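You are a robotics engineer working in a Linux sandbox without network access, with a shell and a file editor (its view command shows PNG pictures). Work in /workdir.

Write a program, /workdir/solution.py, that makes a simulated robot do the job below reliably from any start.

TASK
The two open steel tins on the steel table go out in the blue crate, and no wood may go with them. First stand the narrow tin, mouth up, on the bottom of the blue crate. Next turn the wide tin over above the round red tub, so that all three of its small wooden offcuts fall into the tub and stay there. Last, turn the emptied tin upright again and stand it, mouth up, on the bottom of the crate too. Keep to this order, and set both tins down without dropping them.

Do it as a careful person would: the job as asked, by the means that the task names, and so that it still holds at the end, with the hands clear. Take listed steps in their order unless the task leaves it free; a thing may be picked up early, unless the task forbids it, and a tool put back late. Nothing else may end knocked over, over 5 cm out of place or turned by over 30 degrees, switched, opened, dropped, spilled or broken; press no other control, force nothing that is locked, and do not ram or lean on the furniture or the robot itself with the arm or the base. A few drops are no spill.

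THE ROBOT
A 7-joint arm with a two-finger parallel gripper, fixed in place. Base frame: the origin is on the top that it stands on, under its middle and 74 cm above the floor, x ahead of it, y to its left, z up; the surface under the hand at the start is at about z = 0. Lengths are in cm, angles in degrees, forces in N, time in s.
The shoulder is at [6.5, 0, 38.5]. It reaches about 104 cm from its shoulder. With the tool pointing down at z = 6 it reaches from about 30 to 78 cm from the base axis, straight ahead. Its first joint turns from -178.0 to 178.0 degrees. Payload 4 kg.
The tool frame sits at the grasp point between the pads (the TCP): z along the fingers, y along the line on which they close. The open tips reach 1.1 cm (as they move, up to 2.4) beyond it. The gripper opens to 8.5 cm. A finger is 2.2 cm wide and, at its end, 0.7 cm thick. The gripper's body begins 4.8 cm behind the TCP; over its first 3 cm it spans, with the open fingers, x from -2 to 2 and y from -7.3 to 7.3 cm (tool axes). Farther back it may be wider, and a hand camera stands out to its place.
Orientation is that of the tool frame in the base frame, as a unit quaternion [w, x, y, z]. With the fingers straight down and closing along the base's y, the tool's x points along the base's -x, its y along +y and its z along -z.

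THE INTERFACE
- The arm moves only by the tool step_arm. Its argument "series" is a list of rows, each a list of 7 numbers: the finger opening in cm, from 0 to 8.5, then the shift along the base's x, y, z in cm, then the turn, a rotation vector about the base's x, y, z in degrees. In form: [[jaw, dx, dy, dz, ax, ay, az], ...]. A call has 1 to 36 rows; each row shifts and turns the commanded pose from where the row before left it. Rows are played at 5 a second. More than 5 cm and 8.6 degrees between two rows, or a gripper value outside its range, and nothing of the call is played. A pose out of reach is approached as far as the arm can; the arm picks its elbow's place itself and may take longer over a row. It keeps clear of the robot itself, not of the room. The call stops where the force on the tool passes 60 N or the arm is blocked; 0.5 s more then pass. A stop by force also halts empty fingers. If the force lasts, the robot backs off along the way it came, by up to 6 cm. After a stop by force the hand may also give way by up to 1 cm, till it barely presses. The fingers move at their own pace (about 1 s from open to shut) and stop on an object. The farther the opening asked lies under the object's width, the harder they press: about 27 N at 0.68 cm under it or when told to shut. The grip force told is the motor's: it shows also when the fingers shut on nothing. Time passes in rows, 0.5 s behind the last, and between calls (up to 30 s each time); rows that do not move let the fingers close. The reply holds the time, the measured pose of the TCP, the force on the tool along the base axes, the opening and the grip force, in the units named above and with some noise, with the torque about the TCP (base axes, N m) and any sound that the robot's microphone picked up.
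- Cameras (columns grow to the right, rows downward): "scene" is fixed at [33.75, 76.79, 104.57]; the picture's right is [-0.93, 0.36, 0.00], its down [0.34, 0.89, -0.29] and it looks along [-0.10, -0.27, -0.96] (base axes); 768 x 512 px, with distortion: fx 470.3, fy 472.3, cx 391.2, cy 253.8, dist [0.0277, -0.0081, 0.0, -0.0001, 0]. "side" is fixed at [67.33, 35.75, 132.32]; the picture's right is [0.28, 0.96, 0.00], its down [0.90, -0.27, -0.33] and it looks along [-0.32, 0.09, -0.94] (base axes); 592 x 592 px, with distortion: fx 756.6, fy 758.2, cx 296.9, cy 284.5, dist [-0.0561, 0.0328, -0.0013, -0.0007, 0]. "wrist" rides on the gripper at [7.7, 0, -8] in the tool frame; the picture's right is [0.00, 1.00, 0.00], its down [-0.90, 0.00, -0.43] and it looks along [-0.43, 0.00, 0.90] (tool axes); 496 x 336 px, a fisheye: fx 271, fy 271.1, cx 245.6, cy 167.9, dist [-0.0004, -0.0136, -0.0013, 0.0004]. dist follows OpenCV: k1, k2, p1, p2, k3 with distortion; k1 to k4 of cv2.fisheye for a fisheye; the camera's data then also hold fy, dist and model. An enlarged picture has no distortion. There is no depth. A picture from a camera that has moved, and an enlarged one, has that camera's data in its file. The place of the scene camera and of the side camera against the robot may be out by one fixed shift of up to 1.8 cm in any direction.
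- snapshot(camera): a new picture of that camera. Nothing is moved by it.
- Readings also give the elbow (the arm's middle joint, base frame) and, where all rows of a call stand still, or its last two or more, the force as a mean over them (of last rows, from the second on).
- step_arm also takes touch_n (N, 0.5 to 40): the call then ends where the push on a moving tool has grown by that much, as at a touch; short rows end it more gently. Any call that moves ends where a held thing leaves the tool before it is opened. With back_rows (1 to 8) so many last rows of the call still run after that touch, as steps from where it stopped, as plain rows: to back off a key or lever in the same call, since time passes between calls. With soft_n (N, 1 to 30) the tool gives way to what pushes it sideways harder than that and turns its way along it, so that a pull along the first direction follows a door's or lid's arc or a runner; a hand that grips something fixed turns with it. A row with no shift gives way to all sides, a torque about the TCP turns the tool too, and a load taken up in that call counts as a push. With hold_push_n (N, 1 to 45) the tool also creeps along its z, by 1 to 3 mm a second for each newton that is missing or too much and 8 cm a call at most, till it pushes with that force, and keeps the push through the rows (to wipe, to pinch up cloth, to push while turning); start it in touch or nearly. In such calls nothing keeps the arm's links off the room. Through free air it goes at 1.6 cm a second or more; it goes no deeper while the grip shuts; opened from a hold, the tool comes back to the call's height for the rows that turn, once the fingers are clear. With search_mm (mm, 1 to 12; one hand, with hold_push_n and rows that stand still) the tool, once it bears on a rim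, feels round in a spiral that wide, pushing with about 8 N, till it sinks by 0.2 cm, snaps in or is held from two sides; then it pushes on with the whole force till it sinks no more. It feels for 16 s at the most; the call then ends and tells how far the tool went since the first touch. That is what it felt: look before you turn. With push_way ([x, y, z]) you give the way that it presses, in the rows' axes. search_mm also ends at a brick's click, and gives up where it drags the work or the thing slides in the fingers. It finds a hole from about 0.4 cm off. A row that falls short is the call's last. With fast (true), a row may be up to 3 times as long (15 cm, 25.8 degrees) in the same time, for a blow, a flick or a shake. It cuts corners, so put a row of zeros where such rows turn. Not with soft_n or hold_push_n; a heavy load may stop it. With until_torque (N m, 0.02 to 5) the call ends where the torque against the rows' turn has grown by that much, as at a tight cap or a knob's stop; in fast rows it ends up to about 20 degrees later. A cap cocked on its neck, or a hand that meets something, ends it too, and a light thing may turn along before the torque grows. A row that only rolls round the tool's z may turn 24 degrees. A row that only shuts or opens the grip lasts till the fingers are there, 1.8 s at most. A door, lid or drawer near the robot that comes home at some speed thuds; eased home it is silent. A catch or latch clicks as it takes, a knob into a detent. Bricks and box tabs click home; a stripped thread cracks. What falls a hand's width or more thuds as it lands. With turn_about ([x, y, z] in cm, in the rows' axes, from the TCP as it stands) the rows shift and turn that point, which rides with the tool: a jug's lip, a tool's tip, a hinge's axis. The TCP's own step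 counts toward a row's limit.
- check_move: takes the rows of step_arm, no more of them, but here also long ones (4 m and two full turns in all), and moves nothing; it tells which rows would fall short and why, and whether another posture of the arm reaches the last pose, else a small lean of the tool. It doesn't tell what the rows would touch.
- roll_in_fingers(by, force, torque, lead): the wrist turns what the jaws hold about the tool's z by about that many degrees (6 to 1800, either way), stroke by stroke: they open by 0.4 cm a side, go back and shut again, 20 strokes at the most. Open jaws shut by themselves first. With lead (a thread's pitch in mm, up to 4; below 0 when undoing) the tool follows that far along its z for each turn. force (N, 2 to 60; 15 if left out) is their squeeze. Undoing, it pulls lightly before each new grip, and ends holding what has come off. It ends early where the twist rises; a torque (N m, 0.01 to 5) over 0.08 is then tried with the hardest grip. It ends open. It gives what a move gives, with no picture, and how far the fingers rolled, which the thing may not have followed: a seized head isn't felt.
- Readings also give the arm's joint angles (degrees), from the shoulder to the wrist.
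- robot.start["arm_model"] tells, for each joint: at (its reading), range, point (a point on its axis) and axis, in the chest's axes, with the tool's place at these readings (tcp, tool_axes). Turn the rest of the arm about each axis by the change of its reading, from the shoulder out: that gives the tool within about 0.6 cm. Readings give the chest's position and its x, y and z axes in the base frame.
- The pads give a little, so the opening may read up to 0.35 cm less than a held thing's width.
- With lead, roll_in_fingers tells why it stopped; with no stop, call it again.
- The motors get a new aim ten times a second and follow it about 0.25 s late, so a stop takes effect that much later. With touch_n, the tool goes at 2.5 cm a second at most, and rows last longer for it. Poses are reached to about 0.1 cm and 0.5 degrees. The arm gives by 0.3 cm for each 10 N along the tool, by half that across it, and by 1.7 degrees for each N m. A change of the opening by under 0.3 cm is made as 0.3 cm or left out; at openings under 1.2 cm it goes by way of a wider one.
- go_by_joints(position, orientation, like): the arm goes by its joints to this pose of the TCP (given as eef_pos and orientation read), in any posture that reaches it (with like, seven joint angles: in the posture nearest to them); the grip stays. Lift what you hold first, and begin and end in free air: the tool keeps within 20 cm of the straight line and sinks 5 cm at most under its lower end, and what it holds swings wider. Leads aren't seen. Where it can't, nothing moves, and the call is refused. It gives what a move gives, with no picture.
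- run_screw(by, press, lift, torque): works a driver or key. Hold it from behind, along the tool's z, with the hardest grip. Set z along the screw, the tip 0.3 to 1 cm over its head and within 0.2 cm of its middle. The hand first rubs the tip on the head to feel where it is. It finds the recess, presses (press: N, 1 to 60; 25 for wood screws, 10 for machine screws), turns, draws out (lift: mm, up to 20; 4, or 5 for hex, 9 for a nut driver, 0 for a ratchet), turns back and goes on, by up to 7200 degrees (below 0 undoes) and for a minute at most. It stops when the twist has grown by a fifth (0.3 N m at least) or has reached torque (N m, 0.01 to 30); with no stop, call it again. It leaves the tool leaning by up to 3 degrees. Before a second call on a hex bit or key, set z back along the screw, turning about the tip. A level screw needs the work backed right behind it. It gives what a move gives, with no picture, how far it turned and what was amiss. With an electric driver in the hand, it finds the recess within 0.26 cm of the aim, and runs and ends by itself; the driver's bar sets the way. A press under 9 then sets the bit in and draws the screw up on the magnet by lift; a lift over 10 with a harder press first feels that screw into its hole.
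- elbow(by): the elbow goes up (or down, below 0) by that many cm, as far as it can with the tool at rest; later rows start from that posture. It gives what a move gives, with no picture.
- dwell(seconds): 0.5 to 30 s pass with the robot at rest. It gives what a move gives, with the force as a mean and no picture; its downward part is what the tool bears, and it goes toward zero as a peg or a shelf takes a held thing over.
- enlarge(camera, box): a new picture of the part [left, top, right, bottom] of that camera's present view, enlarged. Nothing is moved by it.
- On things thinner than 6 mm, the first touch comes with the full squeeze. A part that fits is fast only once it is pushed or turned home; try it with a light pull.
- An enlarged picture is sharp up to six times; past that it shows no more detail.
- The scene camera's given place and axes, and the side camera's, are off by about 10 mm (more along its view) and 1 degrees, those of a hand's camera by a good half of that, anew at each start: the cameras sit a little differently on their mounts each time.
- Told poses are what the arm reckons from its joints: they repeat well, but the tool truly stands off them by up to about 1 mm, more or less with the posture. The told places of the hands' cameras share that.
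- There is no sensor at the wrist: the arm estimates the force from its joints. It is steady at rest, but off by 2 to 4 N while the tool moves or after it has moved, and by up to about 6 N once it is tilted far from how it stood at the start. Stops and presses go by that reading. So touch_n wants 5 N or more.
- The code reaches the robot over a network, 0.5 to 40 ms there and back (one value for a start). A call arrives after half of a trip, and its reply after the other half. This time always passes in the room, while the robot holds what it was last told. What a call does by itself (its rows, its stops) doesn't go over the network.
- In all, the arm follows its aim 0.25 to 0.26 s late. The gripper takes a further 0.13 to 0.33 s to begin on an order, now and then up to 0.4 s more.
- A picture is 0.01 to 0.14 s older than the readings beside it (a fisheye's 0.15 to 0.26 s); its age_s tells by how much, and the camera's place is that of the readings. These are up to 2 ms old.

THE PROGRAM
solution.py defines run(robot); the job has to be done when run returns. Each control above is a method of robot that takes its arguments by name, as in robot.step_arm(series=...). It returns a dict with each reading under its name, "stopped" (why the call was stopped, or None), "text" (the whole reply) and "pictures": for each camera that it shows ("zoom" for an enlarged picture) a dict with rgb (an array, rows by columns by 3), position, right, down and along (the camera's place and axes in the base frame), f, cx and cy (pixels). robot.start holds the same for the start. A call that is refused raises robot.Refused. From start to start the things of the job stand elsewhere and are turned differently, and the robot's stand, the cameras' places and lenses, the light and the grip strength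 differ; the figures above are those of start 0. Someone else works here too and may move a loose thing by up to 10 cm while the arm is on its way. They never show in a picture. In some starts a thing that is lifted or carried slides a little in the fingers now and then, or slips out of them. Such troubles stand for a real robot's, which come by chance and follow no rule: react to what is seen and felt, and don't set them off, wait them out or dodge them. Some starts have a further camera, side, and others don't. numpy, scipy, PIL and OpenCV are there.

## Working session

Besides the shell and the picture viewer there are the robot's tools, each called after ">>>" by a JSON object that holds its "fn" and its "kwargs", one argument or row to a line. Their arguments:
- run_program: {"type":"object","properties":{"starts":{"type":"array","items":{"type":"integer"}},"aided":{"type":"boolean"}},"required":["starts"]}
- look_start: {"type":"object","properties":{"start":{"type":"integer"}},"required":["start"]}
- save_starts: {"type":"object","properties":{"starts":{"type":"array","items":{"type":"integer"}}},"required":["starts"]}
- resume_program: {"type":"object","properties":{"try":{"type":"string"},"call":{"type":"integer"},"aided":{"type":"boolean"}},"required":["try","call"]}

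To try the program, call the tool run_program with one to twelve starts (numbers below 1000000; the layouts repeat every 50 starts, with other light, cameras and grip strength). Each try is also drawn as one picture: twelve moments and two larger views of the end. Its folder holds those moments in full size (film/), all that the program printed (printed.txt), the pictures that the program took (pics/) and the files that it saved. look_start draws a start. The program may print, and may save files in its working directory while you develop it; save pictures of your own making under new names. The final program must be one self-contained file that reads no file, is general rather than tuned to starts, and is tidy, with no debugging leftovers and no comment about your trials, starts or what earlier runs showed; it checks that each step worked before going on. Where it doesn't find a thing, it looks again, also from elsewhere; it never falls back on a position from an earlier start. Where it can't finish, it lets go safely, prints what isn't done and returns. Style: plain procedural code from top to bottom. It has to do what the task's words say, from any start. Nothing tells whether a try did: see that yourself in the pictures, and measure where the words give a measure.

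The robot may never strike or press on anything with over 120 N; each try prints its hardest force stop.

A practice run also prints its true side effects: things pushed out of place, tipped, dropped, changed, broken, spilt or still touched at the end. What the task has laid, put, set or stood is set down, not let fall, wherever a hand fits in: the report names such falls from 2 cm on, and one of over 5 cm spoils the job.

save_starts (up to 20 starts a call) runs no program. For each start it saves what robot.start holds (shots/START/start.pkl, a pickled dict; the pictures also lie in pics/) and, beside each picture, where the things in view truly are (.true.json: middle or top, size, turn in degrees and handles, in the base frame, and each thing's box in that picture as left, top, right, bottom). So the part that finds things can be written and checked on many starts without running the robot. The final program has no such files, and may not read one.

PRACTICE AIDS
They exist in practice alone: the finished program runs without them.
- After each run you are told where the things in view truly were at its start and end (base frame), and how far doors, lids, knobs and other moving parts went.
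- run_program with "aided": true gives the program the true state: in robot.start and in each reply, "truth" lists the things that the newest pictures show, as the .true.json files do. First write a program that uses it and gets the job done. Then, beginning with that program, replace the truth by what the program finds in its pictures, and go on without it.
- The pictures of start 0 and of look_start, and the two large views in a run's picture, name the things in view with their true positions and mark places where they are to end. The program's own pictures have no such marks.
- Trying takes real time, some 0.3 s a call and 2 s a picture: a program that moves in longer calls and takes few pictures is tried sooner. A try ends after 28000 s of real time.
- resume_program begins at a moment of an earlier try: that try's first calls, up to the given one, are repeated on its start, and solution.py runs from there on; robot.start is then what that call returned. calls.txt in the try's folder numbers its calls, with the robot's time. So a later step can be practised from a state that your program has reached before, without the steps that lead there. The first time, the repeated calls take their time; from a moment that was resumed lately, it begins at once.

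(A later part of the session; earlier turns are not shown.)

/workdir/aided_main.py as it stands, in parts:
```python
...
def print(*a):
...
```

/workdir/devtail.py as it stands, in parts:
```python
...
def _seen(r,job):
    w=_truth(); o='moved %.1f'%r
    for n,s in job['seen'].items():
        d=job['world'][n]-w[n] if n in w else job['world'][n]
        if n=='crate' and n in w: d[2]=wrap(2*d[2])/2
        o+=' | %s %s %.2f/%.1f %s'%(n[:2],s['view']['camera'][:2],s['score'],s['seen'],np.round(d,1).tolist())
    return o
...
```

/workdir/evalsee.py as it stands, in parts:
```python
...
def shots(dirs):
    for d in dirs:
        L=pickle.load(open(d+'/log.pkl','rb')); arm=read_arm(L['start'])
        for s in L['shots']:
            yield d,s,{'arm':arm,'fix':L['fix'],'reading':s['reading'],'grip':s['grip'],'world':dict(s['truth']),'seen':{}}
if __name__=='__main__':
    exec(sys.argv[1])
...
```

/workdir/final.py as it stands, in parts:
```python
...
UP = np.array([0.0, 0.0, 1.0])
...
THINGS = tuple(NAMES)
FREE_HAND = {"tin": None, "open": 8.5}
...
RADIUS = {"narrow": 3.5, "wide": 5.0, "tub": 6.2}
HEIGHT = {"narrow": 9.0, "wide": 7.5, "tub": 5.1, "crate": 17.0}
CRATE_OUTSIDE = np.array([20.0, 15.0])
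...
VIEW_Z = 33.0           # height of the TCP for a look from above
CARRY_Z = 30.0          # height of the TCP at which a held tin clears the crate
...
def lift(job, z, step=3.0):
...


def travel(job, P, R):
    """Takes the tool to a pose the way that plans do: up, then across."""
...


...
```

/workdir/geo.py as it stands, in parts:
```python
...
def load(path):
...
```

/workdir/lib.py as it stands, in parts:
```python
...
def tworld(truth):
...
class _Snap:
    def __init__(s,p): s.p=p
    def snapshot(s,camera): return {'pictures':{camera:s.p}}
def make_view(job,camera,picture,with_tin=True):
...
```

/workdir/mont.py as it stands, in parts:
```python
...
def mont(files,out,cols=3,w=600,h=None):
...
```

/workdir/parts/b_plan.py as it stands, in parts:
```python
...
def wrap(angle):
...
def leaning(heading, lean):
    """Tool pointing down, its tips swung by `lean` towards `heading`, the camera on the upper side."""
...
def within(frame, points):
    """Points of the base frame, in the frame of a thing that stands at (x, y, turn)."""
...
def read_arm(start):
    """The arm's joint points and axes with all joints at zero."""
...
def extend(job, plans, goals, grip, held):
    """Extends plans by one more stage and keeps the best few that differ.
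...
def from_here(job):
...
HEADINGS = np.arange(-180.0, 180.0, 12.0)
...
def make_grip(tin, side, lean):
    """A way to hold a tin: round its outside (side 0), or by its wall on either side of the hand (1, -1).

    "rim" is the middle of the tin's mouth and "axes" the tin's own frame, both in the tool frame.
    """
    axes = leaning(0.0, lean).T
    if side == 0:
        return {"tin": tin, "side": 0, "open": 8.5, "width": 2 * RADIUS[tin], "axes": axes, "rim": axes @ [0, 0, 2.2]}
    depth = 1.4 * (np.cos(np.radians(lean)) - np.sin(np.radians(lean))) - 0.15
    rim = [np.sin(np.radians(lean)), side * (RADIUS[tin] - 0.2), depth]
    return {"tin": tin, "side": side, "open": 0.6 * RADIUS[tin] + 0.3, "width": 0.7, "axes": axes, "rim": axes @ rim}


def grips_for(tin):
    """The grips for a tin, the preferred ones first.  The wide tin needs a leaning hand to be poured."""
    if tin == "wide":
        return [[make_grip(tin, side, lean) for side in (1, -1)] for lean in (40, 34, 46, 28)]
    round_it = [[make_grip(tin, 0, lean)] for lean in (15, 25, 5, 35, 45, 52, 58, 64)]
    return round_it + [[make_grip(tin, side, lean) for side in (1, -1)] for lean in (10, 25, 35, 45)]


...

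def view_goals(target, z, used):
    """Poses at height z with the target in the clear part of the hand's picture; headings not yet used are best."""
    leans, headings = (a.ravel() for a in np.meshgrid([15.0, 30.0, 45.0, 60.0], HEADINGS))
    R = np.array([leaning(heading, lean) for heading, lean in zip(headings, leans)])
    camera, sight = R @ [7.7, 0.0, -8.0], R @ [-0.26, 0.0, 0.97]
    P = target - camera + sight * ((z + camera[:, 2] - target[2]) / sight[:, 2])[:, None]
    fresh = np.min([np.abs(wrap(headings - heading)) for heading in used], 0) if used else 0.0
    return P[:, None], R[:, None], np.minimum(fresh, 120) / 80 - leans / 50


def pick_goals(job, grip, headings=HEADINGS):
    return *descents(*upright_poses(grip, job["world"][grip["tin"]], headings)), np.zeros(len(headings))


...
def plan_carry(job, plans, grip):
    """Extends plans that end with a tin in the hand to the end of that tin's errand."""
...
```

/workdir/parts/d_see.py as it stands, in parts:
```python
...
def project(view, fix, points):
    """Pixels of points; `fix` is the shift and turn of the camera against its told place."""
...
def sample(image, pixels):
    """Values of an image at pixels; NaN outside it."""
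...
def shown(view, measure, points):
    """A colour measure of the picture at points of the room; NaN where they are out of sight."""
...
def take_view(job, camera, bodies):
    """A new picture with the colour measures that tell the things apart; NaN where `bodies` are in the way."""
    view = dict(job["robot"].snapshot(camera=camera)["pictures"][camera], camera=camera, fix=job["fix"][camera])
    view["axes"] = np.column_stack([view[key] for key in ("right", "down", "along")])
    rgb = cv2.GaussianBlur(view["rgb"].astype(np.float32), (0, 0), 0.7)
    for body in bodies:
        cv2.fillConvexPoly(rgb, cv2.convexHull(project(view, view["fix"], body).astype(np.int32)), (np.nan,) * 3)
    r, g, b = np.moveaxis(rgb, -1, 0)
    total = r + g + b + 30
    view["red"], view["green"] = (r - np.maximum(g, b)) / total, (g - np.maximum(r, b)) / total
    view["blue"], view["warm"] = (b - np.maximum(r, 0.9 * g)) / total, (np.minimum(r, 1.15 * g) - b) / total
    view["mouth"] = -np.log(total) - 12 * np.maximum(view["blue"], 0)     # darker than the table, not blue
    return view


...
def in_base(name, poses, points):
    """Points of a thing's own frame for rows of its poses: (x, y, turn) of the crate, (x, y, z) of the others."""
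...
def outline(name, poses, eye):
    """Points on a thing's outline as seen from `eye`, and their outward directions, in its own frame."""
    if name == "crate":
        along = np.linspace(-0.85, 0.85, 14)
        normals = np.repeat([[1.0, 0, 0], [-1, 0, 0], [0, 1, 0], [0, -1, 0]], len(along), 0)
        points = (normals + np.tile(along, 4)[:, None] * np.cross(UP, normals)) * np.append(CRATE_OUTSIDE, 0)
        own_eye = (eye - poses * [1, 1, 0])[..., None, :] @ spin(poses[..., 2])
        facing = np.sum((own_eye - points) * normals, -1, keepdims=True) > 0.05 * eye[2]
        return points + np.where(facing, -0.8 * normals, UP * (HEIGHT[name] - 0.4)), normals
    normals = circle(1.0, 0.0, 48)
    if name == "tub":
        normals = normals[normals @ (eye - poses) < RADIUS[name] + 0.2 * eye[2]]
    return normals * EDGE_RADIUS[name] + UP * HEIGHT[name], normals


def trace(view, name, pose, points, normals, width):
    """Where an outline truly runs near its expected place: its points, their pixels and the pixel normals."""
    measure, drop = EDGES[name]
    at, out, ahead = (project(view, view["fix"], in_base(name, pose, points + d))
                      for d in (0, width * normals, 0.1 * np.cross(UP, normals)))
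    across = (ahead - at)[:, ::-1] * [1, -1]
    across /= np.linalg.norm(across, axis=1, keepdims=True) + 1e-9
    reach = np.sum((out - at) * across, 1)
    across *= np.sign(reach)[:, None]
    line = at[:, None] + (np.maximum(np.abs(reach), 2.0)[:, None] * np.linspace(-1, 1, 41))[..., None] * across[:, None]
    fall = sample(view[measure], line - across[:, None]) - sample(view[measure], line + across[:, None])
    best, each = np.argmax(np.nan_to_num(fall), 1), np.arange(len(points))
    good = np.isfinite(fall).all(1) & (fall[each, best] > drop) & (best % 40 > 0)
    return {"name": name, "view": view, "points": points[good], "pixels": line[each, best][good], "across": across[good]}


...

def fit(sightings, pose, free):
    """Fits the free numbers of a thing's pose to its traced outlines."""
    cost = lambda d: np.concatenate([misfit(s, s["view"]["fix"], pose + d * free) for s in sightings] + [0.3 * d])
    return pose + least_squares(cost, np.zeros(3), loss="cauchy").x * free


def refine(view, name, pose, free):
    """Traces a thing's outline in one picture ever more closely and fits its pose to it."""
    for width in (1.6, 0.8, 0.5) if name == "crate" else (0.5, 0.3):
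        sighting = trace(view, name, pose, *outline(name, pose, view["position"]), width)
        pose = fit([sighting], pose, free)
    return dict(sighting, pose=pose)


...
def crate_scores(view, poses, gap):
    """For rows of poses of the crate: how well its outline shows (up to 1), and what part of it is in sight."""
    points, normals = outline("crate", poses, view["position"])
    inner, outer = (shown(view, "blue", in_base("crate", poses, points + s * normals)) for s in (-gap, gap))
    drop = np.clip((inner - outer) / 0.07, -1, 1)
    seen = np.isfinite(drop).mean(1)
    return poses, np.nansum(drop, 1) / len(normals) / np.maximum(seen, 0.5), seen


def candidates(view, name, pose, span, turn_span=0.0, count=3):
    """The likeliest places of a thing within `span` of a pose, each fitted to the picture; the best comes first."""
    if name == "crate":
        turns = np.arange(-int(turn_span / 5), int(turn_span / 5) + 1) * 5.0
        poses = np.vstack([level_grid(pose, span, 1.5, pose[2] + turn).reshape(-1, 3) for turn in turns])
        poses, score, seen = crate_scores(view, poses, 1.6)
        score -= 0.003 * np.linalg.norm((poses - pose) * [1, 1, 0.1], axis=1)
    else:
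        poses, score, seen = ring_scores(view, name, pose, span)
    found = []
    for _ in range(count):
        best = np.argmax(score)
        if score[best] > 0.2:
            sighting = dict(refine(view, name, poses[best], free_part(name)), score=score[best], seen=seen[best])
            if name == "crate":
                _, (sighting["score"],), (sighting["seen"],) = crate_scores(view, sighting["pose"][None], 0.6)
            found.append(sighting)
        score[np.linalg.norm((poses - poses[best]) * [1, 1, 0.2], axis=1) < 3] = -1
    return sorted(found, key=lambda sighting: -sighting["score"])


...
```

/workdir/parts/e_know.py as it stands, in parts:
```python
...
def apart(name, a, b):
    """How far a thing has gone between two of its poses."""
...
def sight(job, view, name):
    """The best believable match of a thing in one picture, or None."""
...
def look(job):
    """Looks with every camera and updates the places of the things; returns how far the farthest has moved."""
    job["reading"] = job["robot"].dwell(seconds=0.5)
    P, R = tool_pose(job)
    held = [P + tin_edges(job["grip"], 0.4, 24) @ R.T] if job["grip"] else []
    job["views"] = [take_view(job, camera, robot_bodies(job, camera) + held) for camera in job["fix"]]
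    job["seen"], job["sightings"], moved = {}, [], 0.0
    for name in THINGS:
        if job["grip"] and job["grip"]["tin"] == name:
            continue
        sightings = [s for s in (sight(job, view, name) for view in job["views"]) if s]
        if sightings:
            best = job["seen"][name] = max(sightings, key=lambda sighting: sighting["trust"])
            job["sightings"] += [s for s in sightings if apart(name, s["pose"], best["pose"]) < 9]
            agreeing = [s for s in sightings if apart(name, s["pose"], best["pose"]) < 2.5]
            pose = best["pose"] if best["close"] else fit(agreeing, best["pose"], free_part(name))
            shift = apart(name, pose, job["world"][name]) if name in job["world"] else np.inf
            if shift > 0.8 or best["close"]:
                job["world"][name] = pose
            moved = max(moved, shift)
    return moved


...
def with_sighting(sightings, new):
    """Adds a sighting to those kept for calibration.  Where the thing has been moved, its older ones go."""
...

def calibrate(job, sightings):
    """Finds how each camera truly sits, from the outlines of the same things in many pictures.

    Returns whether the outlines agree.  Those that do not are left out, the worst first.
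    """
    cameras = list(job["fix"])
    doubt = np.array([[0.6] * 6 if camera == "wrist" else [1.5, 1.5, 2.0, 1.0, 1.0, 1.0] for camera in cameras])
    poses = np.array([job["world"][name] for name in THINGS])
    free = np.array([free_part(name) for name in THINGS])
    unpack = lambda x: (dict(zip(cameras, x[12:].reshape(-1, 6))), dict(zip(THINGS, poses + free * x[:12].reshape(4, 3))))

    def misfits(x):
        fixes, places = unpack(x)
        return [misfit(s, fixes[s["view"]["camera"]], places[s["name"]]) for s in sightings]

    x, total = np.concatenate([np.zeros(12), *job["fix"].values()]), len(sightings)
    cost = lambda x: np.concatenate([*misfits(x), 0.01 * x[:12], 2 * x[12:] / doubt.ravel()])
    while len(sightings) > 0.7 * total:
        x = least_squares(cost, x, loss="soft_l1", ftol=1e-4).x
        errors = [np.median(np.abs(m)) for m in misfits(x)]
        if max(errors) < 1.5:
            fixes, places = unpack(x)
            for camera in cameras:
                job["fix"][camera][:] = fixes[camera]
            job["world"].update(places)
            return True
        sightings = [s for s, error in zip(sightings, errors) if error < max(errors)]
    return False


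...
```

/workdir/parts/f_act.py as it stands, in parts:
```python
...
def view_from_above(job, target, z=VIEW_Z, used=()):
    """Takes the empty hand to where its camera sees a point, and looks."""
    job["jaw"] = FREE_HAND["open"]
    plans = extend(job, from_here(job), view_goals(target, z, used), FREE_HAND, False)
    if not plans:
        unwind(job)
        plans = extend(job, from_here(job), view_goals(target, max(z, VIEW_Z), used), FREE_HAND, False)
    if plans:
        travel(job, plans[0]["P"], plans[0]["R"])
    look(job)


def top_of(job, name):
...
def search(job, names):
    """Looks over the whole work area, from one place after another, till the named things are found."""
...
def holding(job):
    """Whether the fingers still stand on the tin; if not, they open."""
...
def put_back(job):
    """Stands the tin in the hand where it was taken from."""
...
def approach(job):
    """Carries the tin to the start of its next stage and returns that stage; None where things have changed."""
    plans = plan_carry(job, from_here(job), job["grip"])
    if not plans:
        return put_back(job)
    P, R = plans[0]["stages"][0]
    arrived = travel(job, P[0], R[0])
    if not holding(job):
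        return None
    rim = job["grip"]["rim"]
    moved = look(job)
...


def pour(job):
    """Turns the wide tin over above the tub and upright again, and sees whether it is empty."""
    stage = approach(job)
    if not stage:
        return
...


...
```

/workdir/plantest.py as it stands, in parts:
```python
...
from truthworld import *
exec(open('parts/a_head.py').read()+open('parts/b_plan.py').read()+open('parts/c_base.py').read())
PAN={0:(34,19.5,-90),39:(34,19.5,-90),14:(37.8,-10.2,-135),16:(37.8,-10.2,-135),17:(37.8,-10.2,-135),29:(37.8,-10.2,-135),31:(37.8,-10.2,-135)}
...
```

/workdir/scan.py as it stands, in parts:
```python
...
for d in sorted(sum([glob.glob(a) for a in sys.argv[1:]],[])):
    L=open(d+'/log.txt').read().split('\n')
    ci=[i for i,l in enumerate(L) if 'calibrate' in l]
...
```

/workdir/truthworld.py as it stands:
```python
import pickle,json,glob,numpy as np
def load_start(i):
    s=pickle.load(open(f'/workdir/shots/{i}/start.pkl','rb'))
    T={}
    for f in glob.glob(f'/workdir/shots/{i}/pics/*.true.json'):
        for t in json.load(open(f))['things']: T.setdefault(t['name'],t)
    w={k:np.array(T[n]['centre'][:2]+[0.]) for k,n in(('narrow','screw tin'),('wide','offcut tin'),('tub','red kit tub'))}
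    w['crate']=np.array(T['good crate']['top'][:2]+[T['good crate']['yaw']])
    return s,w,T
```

View /tmp/w.png

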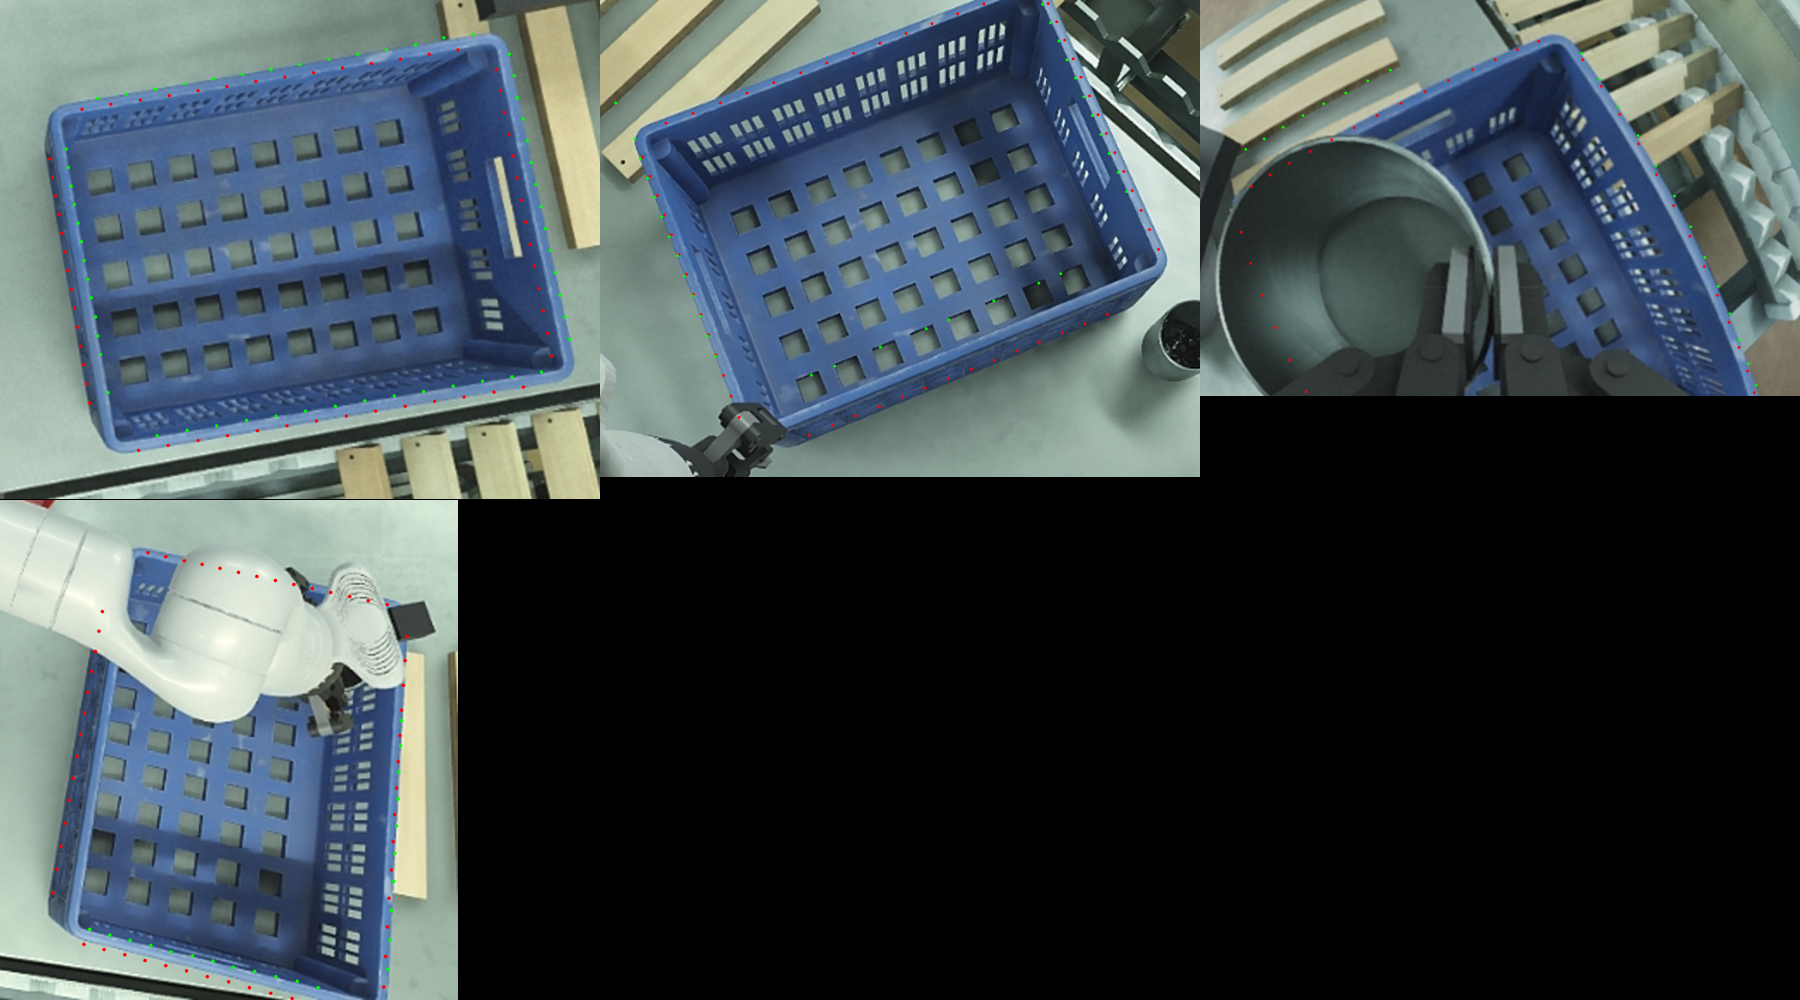

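```bash
cd /workdir && cat >> lib.py <<'E'
import json,re
def true_start(d):
    k=int(re.search(r'start(\d+)',d).group(1))%50
    T=[]
    for f in glob.glob('/workdir/shots/%d/**/*.true.json'%k,recursive=True):
        j=json.load(open(f)); T+=[v for v in j.values() if isinstance(v,list)][0]
    return tworld(T)
E
python3 - <<'E'
import json,glob,collections
S=collections.Counter()
for f in glob.glob('/workdir/shots/*/**/*.true.json',recursive=True):
    for t in [v for v in json.load(open(f)).values() if isinstance(v,list)][0]:
        if 'crate' in t['name']: S[t['name'],str(t['size']),str(t.get('foot_top_z'))]+=1
print(S)
E
cat > cratet2.py <<'E'
from evalsee import *
import collections
G=collections.defaultdict(list)
for d in sorted(glob.glob('runs/015_*')):
    t=true_start(d)['crate']; last=None
    for _,s,job in shots([d]):
        if not s['with_tin']: continue
        if s['camera']!='wrist' and s['n']>40: continue
        v=make_view(job,s['camera'],s['picture']); v['blue']=np.maximum(v['blue'],0.06)
        if s['camera']=='wrist' and np.linalg.norm(v['position'][:2]-t[:2])>45: continue
        pts,nrm=outline('crate',t,v['position'])
        offs=np.linspace(-2.5,2.5,51)
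        prof=np.array([shown(v,'blue',in_base('crate',t,pts+o*nrm)) for o in offs]).T
        ok=np.isfinite(prof).all(1)&(prof[:,:10].max(1)>.15)&(prof[:,-4:].max(1)<.09)
        eye=within(t,v['position'])
        for p,n,f in zip(pts[ok],nrm[ok],prof[ok]):
            k=np.where(f>(np.percentile(f,85)+f[-1])/2)[0][-1]
            sl=((eye-p)@n)/(eye[2]-p[2])
            G[s['camera']=='wrist',p[2]>1,abs(n[0])>.5,int(np.clip(np.floor(sl/.2),-3,3))].append(offs[k]+.05)
for k in sorted(G): print('wrist' if k[0] else 'fixed','top' if k[1] else 'bot','short' if k[2] else 'long',k[3]*.2,len(G[k]),np.percentile(G[k],[20,50,80]).round(2))
E
OMP_NUM_THREADS=1 python3 cratet2.py
```

```text
Counter({('good crate', '[36.2, 26.2]', 'None'): 120, ('blue crate', '[40.0, 30.0, 17.0]', '[0.0, 17.0]'): 69})
fixed bot long 0.0 299 [0.15 0.25 0.39]
fixed bot long 0.2 538 [-0.15  0.15  0.25]
fixed bot long 0.4 38 [0.15 0.25 0.25]
fixed bot short 0.0 334 [0.25 0.55 0.55]
fixed bot short 0.2 98 [0.05 0.05 0.05]
fixed bot short 0.4 199 [-0.45 -0.35 -0.25]
fixed bot short 0.6000000000000001 123 [-0.35 -0.25 -0.05]
fixed top long -0.6000000000000001 1115 [-0.55 -0.25  0.05]
fixed top long -0.4 603 [-0.65  0.05  0.25]
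fixed top long -0.2 884 [-0.35 -0.15 -0.05]
fixed top long 0.0 174 [-0.35 -0.15  0.85]
fixed top short -0.6000000000000001 1053 [-0.35  0.05  0.35]
fixed top short -0.4 836 [-0.85 -0.45 -0.15]
fixed top short -0.2 838 [-0.55 -0.25 -0.05]
fixed top short 0.0 92 [-1.25 -0.25 -0.25]
wrist bot long 0.0 55 [0.25 0.35 0.55]
wrist bot long 0.2 145 [0.05 0.15 0.35]
wrist bot long 0.4 77 [-0.15 -0.05  0.15]
wrist bot long 0.6000000000000001 72 [-0.45 -0.35 -0.05]
wrist bot short 0.0 40 [0.35 0.45 0.65]
wrist bot short 0.2 136 [0.05 0.25 0.45]
wrist bot short 0.4 103 [-0.15 -0.15  0.05]
wrist bot short 0.6000000000000001 29 [-0.45 -0.35 -0.25]
wrist top long -0.6000000000000001 1606 [-0.65 -0.15  0.15]
wrist top long -0.4 253 [-0.75 -0.35 -0.05]
wrist top long -0.2 75 [-0.35 -0.25 -0.05]
wrist top long 0.0 17 [-0.05  0.05  0.15]
wrist top short -0.6000000000000001 1620 [-0.65 -0.25  0.05]
wrist top short -0.4 330 [-0.75 -0.15  0.05]
wrist top short -0.2 67 [-1.05 -0.75 -0.25]
```

```bash
cd /workdir && cat > replay.py <<'E'
# replays all looks of logged runs through the present perception code; compares with the truth
from lib import *
import lib,copy,os
class Fake:
    def __init__(s): s.g=None
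    def dwell(s,seconds): return s.g[0]['reading']
    def snapshot(s,camera): return {'pictures':{camera:[x for x in s.g if x['camera']==camera][0]['picture']}}
def replay(d,noside,verbose=False):
    cache=d+'/shots.pkl'
    L=pickle.load(open(d+'/log.pkl','rb')); T=true_start(d)
    groups=[]
    for s in L['shots']:
        if not s['with_tin']: continue
        if s['camera']=='scene': groups.append([])
        groups[-1].append(s)
    txt=open(d+'/log.txt').read(); nsurvey=txt[:txt.index('calibrate')].count(' look ')
    cams=[c for c in L['fix'] if not(noside and c=='side')]
    job={'robot':Fake(),'arm':read_arm(L['start']),'fix':{c:np.zeros(6) for c in cams},'world':{},'seen':{},'grip':None,'poured':False}
    S=[]; errs=[]; mv=[]; lifted=set(); cal=None
    for k,g in enumerate(groups):
        job['robot'].g=g; job['grip']=g[0]['grip']
        if job['grip']:
            lifted.add(job['grip']['tin']); job['world'][job['grip']['tin']]=g[0]['world'][job['grip']['tin']]
        elif k>=nsurvey:
            for n in lifted: 
                if apart(n,job['world'][n],g[0]['world'][n])>5: job['world'][n]=g[0]['world'][n]
        m=look(job)
        if k<nsurvey:
            for new in job['sightings']: S=with_sighting(S,new) if k else S+[new]
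        if k==nsurvey-1:
            ok=calibrate(job,S); cal=[apart(n,job['world'][n],T[n]) for n in THINGS]
        if k>=nsurvey:
            errs.append([apart(n,job['world'][n],T[n]) if n not in lifted and not(n=='tub' and g[0]['poured']) else 0 for n in THINGS]); mv.append(m)
            if verbose: print(k,'%.1f'%m,[(n,s['view']['camera'],round(float(s['score']),2),round(float(s['seen']),2),s['pose'].round(1).tolist()) for n,s in job['seen'].items()])
    print(d[9:].ljust(11),ok,'cal',np.round(cal,1),'worst',np.max(errs,0).round(1),'moved %.1f'%max(mv),job['fix']['scene'].round(1),flush=True)
if __name__=='__main__':
    for d in sorted(sum([glob.glob(a) for a in sys.argv[2:]],[])): replay(d,'n' in sys.argv[1],'v' in sys.argv[1])
E
export OMP_NUM_THREADS=1 OPENBLAS_NUM_THREADS=1; (python3 replay.py n 'runs/015_*' > /tmp/a.txt & python3 replay.py n 'runs/016_*' > /tmp/b.txt; wait); cat /tmp/a.txt /tmp/b.txt
```

```text
start117    True cal [0.8 0.1 0.  0.1] worst [0.6 0.1 0.3 0.2] moved 1.3 [-0.8 -0.3  0.1 -0.7  0.2 -0.1]
start1218   True cal [0.5 0.1 0.2 0.1] worst [0.5 0.1 0.2 0.2] moved 1.0 [ 1.7  2.9  0.5  1.  -1.4  0. ]
start128    True cal [0.7 0.1 0.1 0.1] worst [0.7 0.1 0.1 0.2] moved 0.6 [ 0.5 -2.2 -0.   0.3  0.7  0.6]
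start20319  True cal [0.5 0.  0.1 0.1] worst [0.5 0.1 0.2 0.3] moved 0.5 [ 1.7 -2.1 -0.2 -0.8 -1.  -0.5]
start322    True cal [0.2 0.  0.1 0.1] worst [0.2 0.1 0.1 0.1] moved 0.9 [-0.4 -1.9 -0.3 -0.5 -0.8  0.2]
start45623  True cal [0.3 0.1 0.1 0.2] worst [0.7 0.1 0.2 0.2] moved 0.9 [ 1.2 -2.1 -0.1  0.3 -1.   0.1]
start5029   True cal [0.5 0.2 0.2 0.1] worst [0.8 0.4 0.3 0.1] moved 0.8 [-1.5  0.3  0.2 -1.6  0.7 -0.3]
start524    True cal [0.7 0.1 0.1 0.1] worst [0.9 0.1 0.1 0.3] moved 1.3 [-0.3  1.9 -0.7 -0.4 -0.3 -0.2]
start725    True cal [0.4 0.1 0.1 0.1] worst [0.4 0.2 0.1 0.2] moved 0.8 [ 1.5  0.  -0.2 -0.3 -0.5 -0.3]
start730    True cal [0.3 0.1 0.1 0. ] worst [0.9 0.1 0.1 0.1] moved 1.0 [-1.6 -1.6 -1.6 -0.1 -0.2 -0.6]
start827    True cal [0.1 0.2 0.1 0. ] worst [0.1 0.4 0.3 0.3] moved 1.1 [ 2.8 -0.9  0.5 -0.4 -0.4  0.4]
start99926  True cal [0.5 0.1 0.2 0.2] worst [1.  0.3 0.2 0.2] moved 1.4 [-0.3  1.5  0.4  0.1 -0.1  0.2]
start1037   True cal [0.3 0.2 0.1 0.2] worst [0.3 0.2 0.2 0.2] moved 0.4 [ 0.6  0.5 -1.8  0.7  0.7  0.7]
start1138   True cal [0.2 0.1 0.1 0.1] worst [1.  0.1 0.1 0.2] moved 1.8 [ 0.7  0.1 -2.3 -0.2  0.6 -0.8]
start220    True cal [0.6 0.  0.1 0.1] worst [0.8 0.  0.1 0.1] moved 1.5 [ 2.5  1.7  1.1  0.4  0.2 -0.1]
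start239    True cal [0.7 0.1 0.1 0.1] worst [1.5 0.3 0.2 0.2] moved 1.5 [ 1.3 -0.5 -0.1  0.7 -0.2  0.9]
start321    True cal [0.2 0.1 0.1 0.1] worst [0.2 0.2 0.2 0.2] moved 0.5 [-3.3 -1.7 -0.5 -1.2 -0.2  0.5]
start331    True cal [0.7 0.1 0.2 0. ] worst [0.7 0.2 0.1 0.1] moved 0.8 [ 1.   0.4 -1.1  0.2 -1.1 -0. ]
start350    True cal [0.3 0.1 0.1 0. ] worst [0.3 0.4 0.1 0.5] moved 0.6 [ 0.6 -2.3 -2.1  0.6  0.1  0.1]
start432    True cal [0.5 0.1 0.1 0. ] worst [0.5 0.2 0.1 0.3] moved 0.8 [ 0.9 -0.4  0.7  0.3  0.3 -0.4]
start634    True cal [0.2 0.1 0.1 0.1] worst [0.2 0.4 0.1 0.1] moved 0.4 [-1.   1.3 -1.4 -0.8 -1.2 -1.1]
start7533   True cal [2.  0.1 0.2 0.2] worst [2.1 0.4 0.2 0.3] moved 2.0 [-2.1 -1.1 -0.2 -0.2  1.1 -0.9]
start81235  True cal [0.3 0.1 0.1 0.1] worst [1.1 0.1 0.1 0.1] moved 1.8 [-0.2  2.5  0.5  1.1 -0.7 -0.8]
start936    True cal [0.4 0.1 0.3 0.1] worst [1.3 0.3 0.2 0.1] moved 1.1 [ 0.2 -1.   1.   0.2  0.7  0.1]
```

```bash
cd /workdir && cat > bluem.py <<'E'
from evalsee import *
ims=[]
for k in ['016_start7533','016_start239','016_start81235','016_start936','015_start99926','015_start117']:
    d='runs/'+k; t=true_start(d)['crate']
    for i,(_,s,job) in enumerate(shots([d])):
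        if i>6: break
        if s['camera']=='side' or not 2<=s['n']<=12 or s['n']<5: continue
        v=make_view(job,s['camera'],s['picture'])
        pts=project(v,v['fix'],in_base('crate',t,outline('crate',t,v['position'])[0]))
        lo=np.maximum(pts.min(0)-25,0).astype(int); hi=(pts.max(0)+25).astype(int)
        b=np.nan_to_num(v['blue'][lo[1]:hi[1],lo[0]:hi[0]],nan=-.1)
        ims.append(cv2.applyColorMap(np.uint8(np.clip((b+.1)/.45,0,1)*255),cv2.COLORMAP_TURBO))
ims=ims[:12]
mont(ims,'/tmp/w.png',4,420,340)
E
OMP_NUM_THREADS=1 python3 bluem.py
```

```text
(no output)
```

View /tmp/w.png

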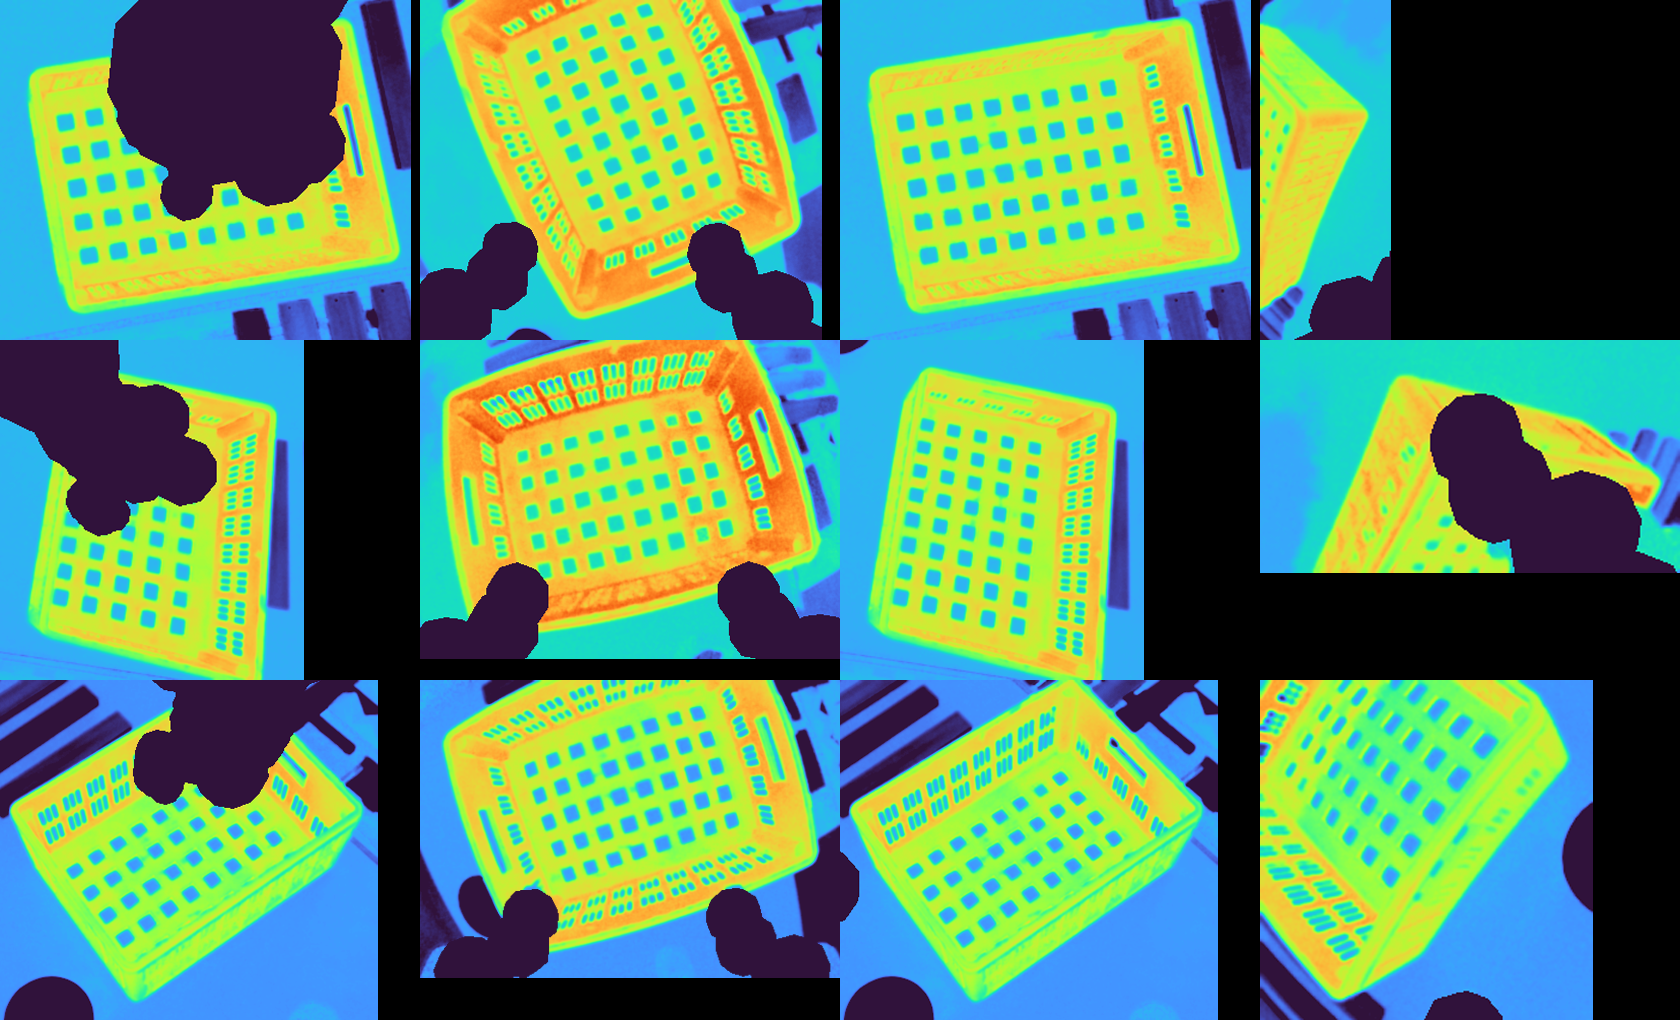

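```bash
cd /workdir && python3 - <<'E'
p='parts/d_see.py'; s=open(p).read()
s=s.replace('''    view["blue"], view["warm"] = (b - np.maximum(r, 0.9 * g)) / total, (np.minimum(r, 1.15 * g) - b) / total
    view["mouth"] = -np.log(total) - 12 * np.maximum(view["blue"], 0)     # darker than the table, not blue
''','''    view["warm"] = (np.minimum(r, 1.15 * g) - b) / total
    blue = (b - np.maximum(r, 0.9 * g)) / total
    view["blue"] = np.clip(blue, 0.04, 0.2)
    view["mouth"] = -np.log(total) - 12 * np.maximum(blue, 0)       # darker than the table, not blue
''')
s=s.replace('''np.cross(UP, normals)) * np.append(CRATE_OUTSIDE, 0)''','''np.cross(UP, normals)) * np.append(CRATE_OUTSIDE - 0.2, 0)''')
s=s.replace('''keepdims=True) > 0.05 * eye[2]
        return points + np.where(facing, -0.8 * normals, UP * (HEIGHT[name] - 0.4)), normals''','''keepdims=True) > 0
        return points + UP * np.where(facing, 1.4, HEIGHT[name] - 0.4), normals''')
s=s.replace('''    fall = sample(view[measure], line - across[:, None]) - sample(view[measure], line + across[:, None])
''','''    inner, outer = sample(view[measure], line - across[:, None]), sample(view[measure], line + across[:, None])
    if name == "crate":     # only its outermost edge counts, not those of its holes
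        outer = np.maximum.accumulate(outer[:, ::-1], 1)[:, ::-1]
    fall = inner - outer
''')
s=s.replace("(1.6, 0.8, 0.5) if name == \"crate\"","(2.0, 1.5) if name == \"crate\"")
s=s.replace('''    inner, outer = (shown(view, "blue", in_base("crate", poses, points + s * normals)) for s in (-gap, gap))
    drop = np.clip((inner - outer) / 0.07, -1, 1)''','''    rim, inner, outer, beyond = (shown(view, "blue", in_base("crate", poses, points + s * normals))
                                 for s in (-gap / 2, -gap, gap, gap + 1.5))
    drop = np.clip((np.fmax(rim, inner) - np.fmax(outer, beyond) + 0 * (inner + outer)) / 0.07, -1, 1)''')
s=s.replace("crate_scores(view, sighting[\"pose\"][None], 0.6)","crate_scores(view, sighting[\"pose\"][None], 0.7)")
s=s.replace("np.fmax(rim, inner) - np.fmax(outer, beyond) + 0 * (inner + outer)","np.maximum(inner, rim) - np.maximum(outer, np.nan_to_num(beyond))")
open(p,'w').write(s)
E
cat > cratet3.py <<'E'
from evalsee import *
rng=np.random.default_rng(0)
E={'scene':[],'wrist':[],'side':[]}; miss={c:0 for c in E}
for d in sorted(glob.glob(sys.argv[1])):
    t=true_start(d)['crate']
    for i,(_,s,job) in enumerate(shots([d])):
        if not s['with_tin'] or rng.random()<.5: continue
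        v=make_view(job,s['camera'],s['picture'])
        job['world']={'crate':t+rng.uniform(-1,1,3)*[7,7,20]}
        S=sight(job,v,'crate')
        if not S:
            if crate_scores(v,t[None],.7)[2][0]>.6: miss[s['camera']]+=1
            continue
        e=apart('crate',S['pose'],t); E[s['camera']].append(e)
        if e>2.2: print(d,i,s['camera'],round(S['score'],2),round(S['seen'],2),(S['pose']-t).round(1),crate_scores(v,t[None],.7)[1:])
for c in E:
    if E[c]: print(c,len(E[c]),'miss',miss[c],np.percentile(E[c],[50,75,90,97,100]))
E
export OMP_NUM_THREADS=1 OPENBLAS_NUM_THREADS=1; (python3 cratet3.py 'runs/015_*' > /tmp/a.txt & python3 cratet3.py 'runs/016_*' > /tmp/b.txt; wait); cat /tmp/a.txt /tmp/b.txt;  (python3 replay.py n 'runs/015_*' > /tmp/a.txt & python3 replay.py n 'runs/016_*' > /tmp/b.txt; wait); cat /tmp/a.txt /tmp/b.txt | cut -c1-85
```

```text
runs/015_start1218 33 wrist 0.82 0.43 [ 1.  -0.8  2.8] (array([0.857]), array([0.446]))
runs/015_start128 69 scene 0.94 0.66 [-0.4 -1.1  4.3] (array([1.]), array([0.661]))
runs/015_start5029 39 wrist 0.82 0.5 [ 3.3  2.6 -0.4] (array([0.819]), array([0.411]))
scene 136 miss 0 [0.516 0.698 0.823 1.192 2.679]
wrist 73 miss 1 [0.722 0.864 0.999 1.762 4.319]
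side 144 miss 0 [0.489 0.606 0.834 0.947 1.221]
scene 159 miss 0 [0.508 0.791 1.104 1.223 2.077]
wrist 76 miss 2 [0.645 0.751 0.884 0.979 1.114]
start117    True cal [0.2 0.1 0.1 0.1] worst [0.2 0.1 0.3 0.2] moved 0.7 [ 2.   0.8  
start1218   True cal [0.7 0.1 0.2 0.1] worst [0.7 0.1 0.2 0.1] moved 0.9 [-0.7  2.1  
start128    True cal [0.6 0.1 0.1 0. ] worst [1.  0.1 0.1 0.1] moved 1.7 [-0.  -2.9  
start20319  True cal [0.1 0.1 0.1 0.1] worst [0.1 0.1 0.1 0.3] moved 0.6 [ 1.7 -0.6  
start322    True cal [0.5 0.  0.1 0. ] worst [0.5 0.2 0.2 0. ] moved 1.0 [-0.5 -0.3 -
start45623  True cal [0.2 0.1 0.1 0.2] worst [0.7 0.2 0.2 0.2] moved 0.9 [ 1.7 -1.8  
start5029   True cal [0.4 0.2 0.1 0.1] worst [0.4 0.7 0.3 0.2] moved 0.9 [ 0.9  3.   
start524    True cal [0.6 0.1 0.1 0.1] worst [0.7 0.1 0.1 0.2] moved 1.1 [-4.5  0.7  
start725    True cal [0.4 0.1 0.1 0.1] worst [0.4 0.2 0.2 0.2] moved 0.8 [ 1.7 -1.1 -
start730    True cal [0.3 0.1 0.1 0. ] worst [0.3 0.1 0.1 0.2] moved 0.5 [-0.7 -2.8 -
start827    True cal [0.3 0.2 0.  0.1] worst [0.3 0.3 0.2 0.3] moved 0.9 [ 2.4  0.7  
start99926  True cal [0.4 0.1 0.2 0.2] worst [0.5 0.3 0.2 0.2] moved 0.8 [-0.3 -0.6  
start1037   True cal [0.3 0.2 0.2 0.1] worst [0.9 0.2 0.2 0.2] moved 1.1 [ 0.4 -0.1 -
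start1138   True cal [0.3 0.  0.  0.1] worst [0.3 0.  0.1 0.3] moved 0.7 [-0.1 -1.1 -
start220    True cal [0.2 0.  0.1 0. ] worst [0.2 0.  0.1 0.1] moved 0.5 [ 2.6  0.7  
start239    True cal [0.6 0.  0.  0.1] worst [0.6 0.3 0.2 0.1] moved 0.7 [ 0.9  0.3 -
start321    True cal [0.2 0.1 0.1 0.1] worst [0.2 0.4 0.2 0.3] moved 0.4 [-4.3 -1.6 -
start331    True cal [0.4 0.  0.2 0. ] worst [1.2 0.2 0.1 0.1] moved 1.5 [-0.2 -0.4 -
start350    True cal [0.2 0.1 0.1 0. ] worst [1.2 0.3 0.1 0.5] moved 1.7 [-0.2 -0.9 -
start432    True cal [0.6 0.1 0.1 0.1] worst [1.4 0.2 0.1 0.3] moved 1.0 [ 0.3  1.2  
start634    True cal [0.5 0.1 0.1 0. ] worst [0.5 0.2 0.1 0.1] moved 0.6 [-1.3  1.8 -
start7533   True cal [0.4 0.1 0.2 0.1] worst [0.4 0.3 0.2 0.3] moved 0.7 [ 1.2  1.2  
start81235  True cal [0.5 0.1 0.  0.1] worst [1.1 0.1 0.1 0.2] moved 0.9 [-0.1 -0.2  
start936    True cal [0.4 0.1 0.3 0.1] worst [0.4 0.3 0.2 0.1] moved 0.5 [-0.9 -0.8  
```

```bash
cd /workdir && for d in runs/01[456]_*; do echo -n "${d:9} "; awk '/^ pour/{p=1} /^ place/{p=0} p&&/ look /{ if (match($0,/tu [a-z]+ [0-9.\/]+/)) printf "%s; ", substr($0,RSTART+3,RLENGTH-3); else printf "NONE; "}' $d/log.txt; echo; done | paste - - 
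```

```text
start10 sc 0.81/0.6; wr 0.64/0.4; 	start67 sc 0.68/0.6; sc 0.65/0.6; 
start68 sc 0.75/0.5; wr 0.67/0.4; 	start69 NONE; sc 0.48/0.5; 
start70 sc 0.82/0.6; sc 0.80/0.6; 	start71 sc 0.64/0.5; wr 0.61/0.4; 
start117 si 0.87/0.6; NONE; 	start1218 si 0.59/0.7; si 0.43/0.5; 
start128 si 0.76/0.7; si 0.62/0.5; 	start20319 si 0.75/0.5; NONE; 
start322 sc 0.88/0.7; wr 0.74/0.5; 	start45623 si 0.83/0.6; si 0.82/0.8; 
start5029 si 0.70/1.0; wr 0.90/0.6; 	start524 si 0.60/0.5; NONE; 
start725 sc 0.74/0.6; sc 0.66/0.5; 	start730 sc 0.82/0.6; NONE; 
start827 si 0.85/0.8; si 0.74/0.5; 	start99926 si 0.58/1.0; wr 0.63/0.4; 
start1037 sc 0.72/1.0; wr 0.69/0.5; 	start1138 sc 0.77/0.5; sc 0.67/0.5; 
start220 NONE; NONE; 	start239 sc 0.79/1.0; wr 0.60/0.8; sc 0.78/1.0; sc 0.75/0.6; NONE; 
start321 sc 0.72/0.5; wr 0.60/0.4; 	start331 NONE; NONE; 
start350 sc 0.81/1.0; sc 0.81/1.0; wr 0.63/0.7; sc 0.77/0.6; NONE; 	start432 sc 0.73/0.5; wr 0.67/0.4; 
start634 sc 0.86/0.7; wr 0.70/0.5; 	start7533 NONE; wr 0.70/0.5; 
start81235 sc 0.71/0.5; sc 0.71/0.5; NONE; 	start936 NONE; wr 0.69/0.5; 
```

```bash
cd /workdir && python3 - <<'E'
p='parts/e_know.py'; s=open(p).read()
s=s.replace('''            if shift > 0.8 or best["close"]:
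                job["world"][name] = pose
            moved = max(moved, shift)
''','''            if shift > (1.5 if name == "crate" else 0.8) or best["close"]:
                job["world"][name], moved = pose, max(moved, shift)
''')
open(p,'w').write(s)
p='parts/b_plan.py'; s=open(p).read()
a=s.index('def view_goals'); b=s.index('def pick_goals')
s=s[:a]+'''def view_goals(target, z, grip, used=()):
    """Poses at height z with the target in the clear part of the hand's picture; headings not yet used are best."""
    leans, line = ([grip["lean"]], [-0.12, 0.0, 0.99]) if grip["tin"] else ([15.0, 30.0, 45.0, 60.0], [-0.26, 0.0, 0.97])
    leans, headings = (a.ravel() for a in np.meshgrid(leans, HEADINGS))
    R = np.array([leaning(heading, lean) for heading, lean in zip(headings, leans)])
    camera, line = R @ [7.7, 0.0, -8.0], R @ line
    P = target - camera + line * ((z + camera[:, 2] - target[2]) / line[:, 2])[:, None]
    fresh = np.min([np.abs(wrap(headings - heading)) for heading in used], 0) if used else 0.0
    return P[:, None], R[:, None], np.minimum(fresh, 120) / 80 - leans / 50


'''+s[b:]
a=s.index('    axes = leaning(0.0, lean).T'); b=s.index('def grips_for')
s=s[:a]+'''    axes = leaning(0.0, lean).T
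    grip = {"tin": tin, "side": side, "lean": lean, "axes": axes}
    if side == 0:
        return dict(grip, open=8.5, width=2 * RADIUS[tin], rim=axes @ [0, 0, 2.2])
    depth = 1.4 * (np.cos(np.radians(lean)) - np.sin(np.radians(lean))) - 0.15
    rim = [np.sin(np.radians(lean)), side * (RADIUS[tin] - 0.2), depth]
    return dict(grip, open=0.6 * RADIUS[tin] + 0.3, width=0.7, rim=axes @ rim)


'''+s[b:]
open(p,'w').write(s)
p='parts/f_act.py'; s=open(p).read()
s=s.replace("view_goals(target, z, used)","view_goals(target, z, FREE_HAND, used)").replace("view_goals(target, max(z, VIEW_Z), used)","view_goals(target, max(z, VIEW_Z), FREE_HAND, used)")
s=s.replace('''    plans = plan_carry(job, from_here(job), job["grip"])
    if not plans:
        return put_back(job)
''','''    plans = plan_carry(job, from_here(job), job["grip"])
    if not plans and lift(job, CARRY_Z):
        job["reading"] = job["robot"].elbow(by=20)
        plans = plan_carry(job, from_here(job), job["grip"])
    if not plans:
        return put_back(job)
''')
s=s.replace('''def pour(job):
    """Turns the wide tin over above the tub and upright again, and sees whether it is empty."""
    stage = approach(job)
''','''def look_past_tin(job):
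    """Steps back with the tin till the hand's camera has the tub in view; tells whether the tub is seen."""
    grip = job["grip"]
    plans = extend(job, from_here(job), view_goals(top_of(job, "tub"), CARRY_Z, grip), grip, True)
    plans = plan_carry(job, plans, grip) or plans
    if plans:
        travel(job, *(part[0] for part in plans[0]["stages"][0]))
    look(job)
    return "tub" in job["seen"]


def pour(job):
    """Turns the wide tin over above the tub and upright again, and sees whether it is empty."""
    stage = approach(job)
    if stage and "tub" not in job["seen"]:
        stage = look_past_tin(job) and holding(job) and approach(job)
''')
open(p,'w').write(s)
E
cat plantest.py truthworld.py | head -90
```

```text
import sys,time,numpy as np
from truthworld import *
exec(open('parts/a_head.py').read()+open('parts/b_plan.py').read()+open('parts/c_base.py').read())
PAN={0:(34,19.5,-90),39:(34,19.5,-90),14:(37.8,-10.2,-135),16:(37.8,-10.2,-135),17:(37.8,-10.2,-135),29:(37.8,-10.2,-135),31:(37.8,-10.2,-135)}
def setq(job,q):
    pts,_,R=forward(job['arm'],q[None]); x,y,z,w=Rotation.from_matrix(R[0]).as_quat()
    job['reading']={'joint angles':q,'eef_pos':pts[0,7],'orientation':[w,x,y,z]}
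def desc(job,g,p):
    lean=np.degrees(np.arccos(-g['axes'][2,2])); side=(g['axes'].T@g['rim'])[1]
    return 'lean %2.0f side %2.0f slack %.1f d='%(lean,np.sign(round(side)),p['slack'])+','.join('%4.0f/%2.0f'%(wrap(heading_of(s[1][0])-bearing(s[0][0]-job['arm']['shoulder'])),s[0][0,2]) for s in p['stages'])
if __name__=='__main__':
  for i in map(int,sys.argv[1:]):
    s,w,T=load_start(i)
    if i in PAN: w['panel']=np.array(PAN[i])
    job={'arm':read_arm(s),'world':w,'reading':s,'poured':False}
    out='%2d'%i
    for tin in('narrow','wide'):
        t=time.time(); b=plan_errand(job,tin)
        if not b: out+=' NONE'; break
        g,p=b; out+=' | '+desc(job,g,p)+' %.1fs'%(time.time()-t)
        w[tin]=p['P']+p['R']@g['rim']-UP*HEIGHT[tin]; setq(job,p['q'])
    print(out,p['q'].round(),flush=True)
import pickle,json,glob,numpy as np
def load_start(i):
    s=pickle.load(open(f'/workdir/shots/{i}/start.pkl','rb'))
    T={}
    for f in glob.glob(f'/workdir/shots/{i}/pics/*.true.json'):
        for t in json.load(open(f))['things']: T.setdefault(t['name'],t)
    w={k:np.array(T[n]['centre'][:2]+[0.]) for k,n in(('narrow','screw tin'),('wide','offcut tin'),('tub','red kit tub'))}
    w['crate']=np.array(T['good crate']['top'][:2]+[T['good crate']['yaw']])
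    return s,w,T
```

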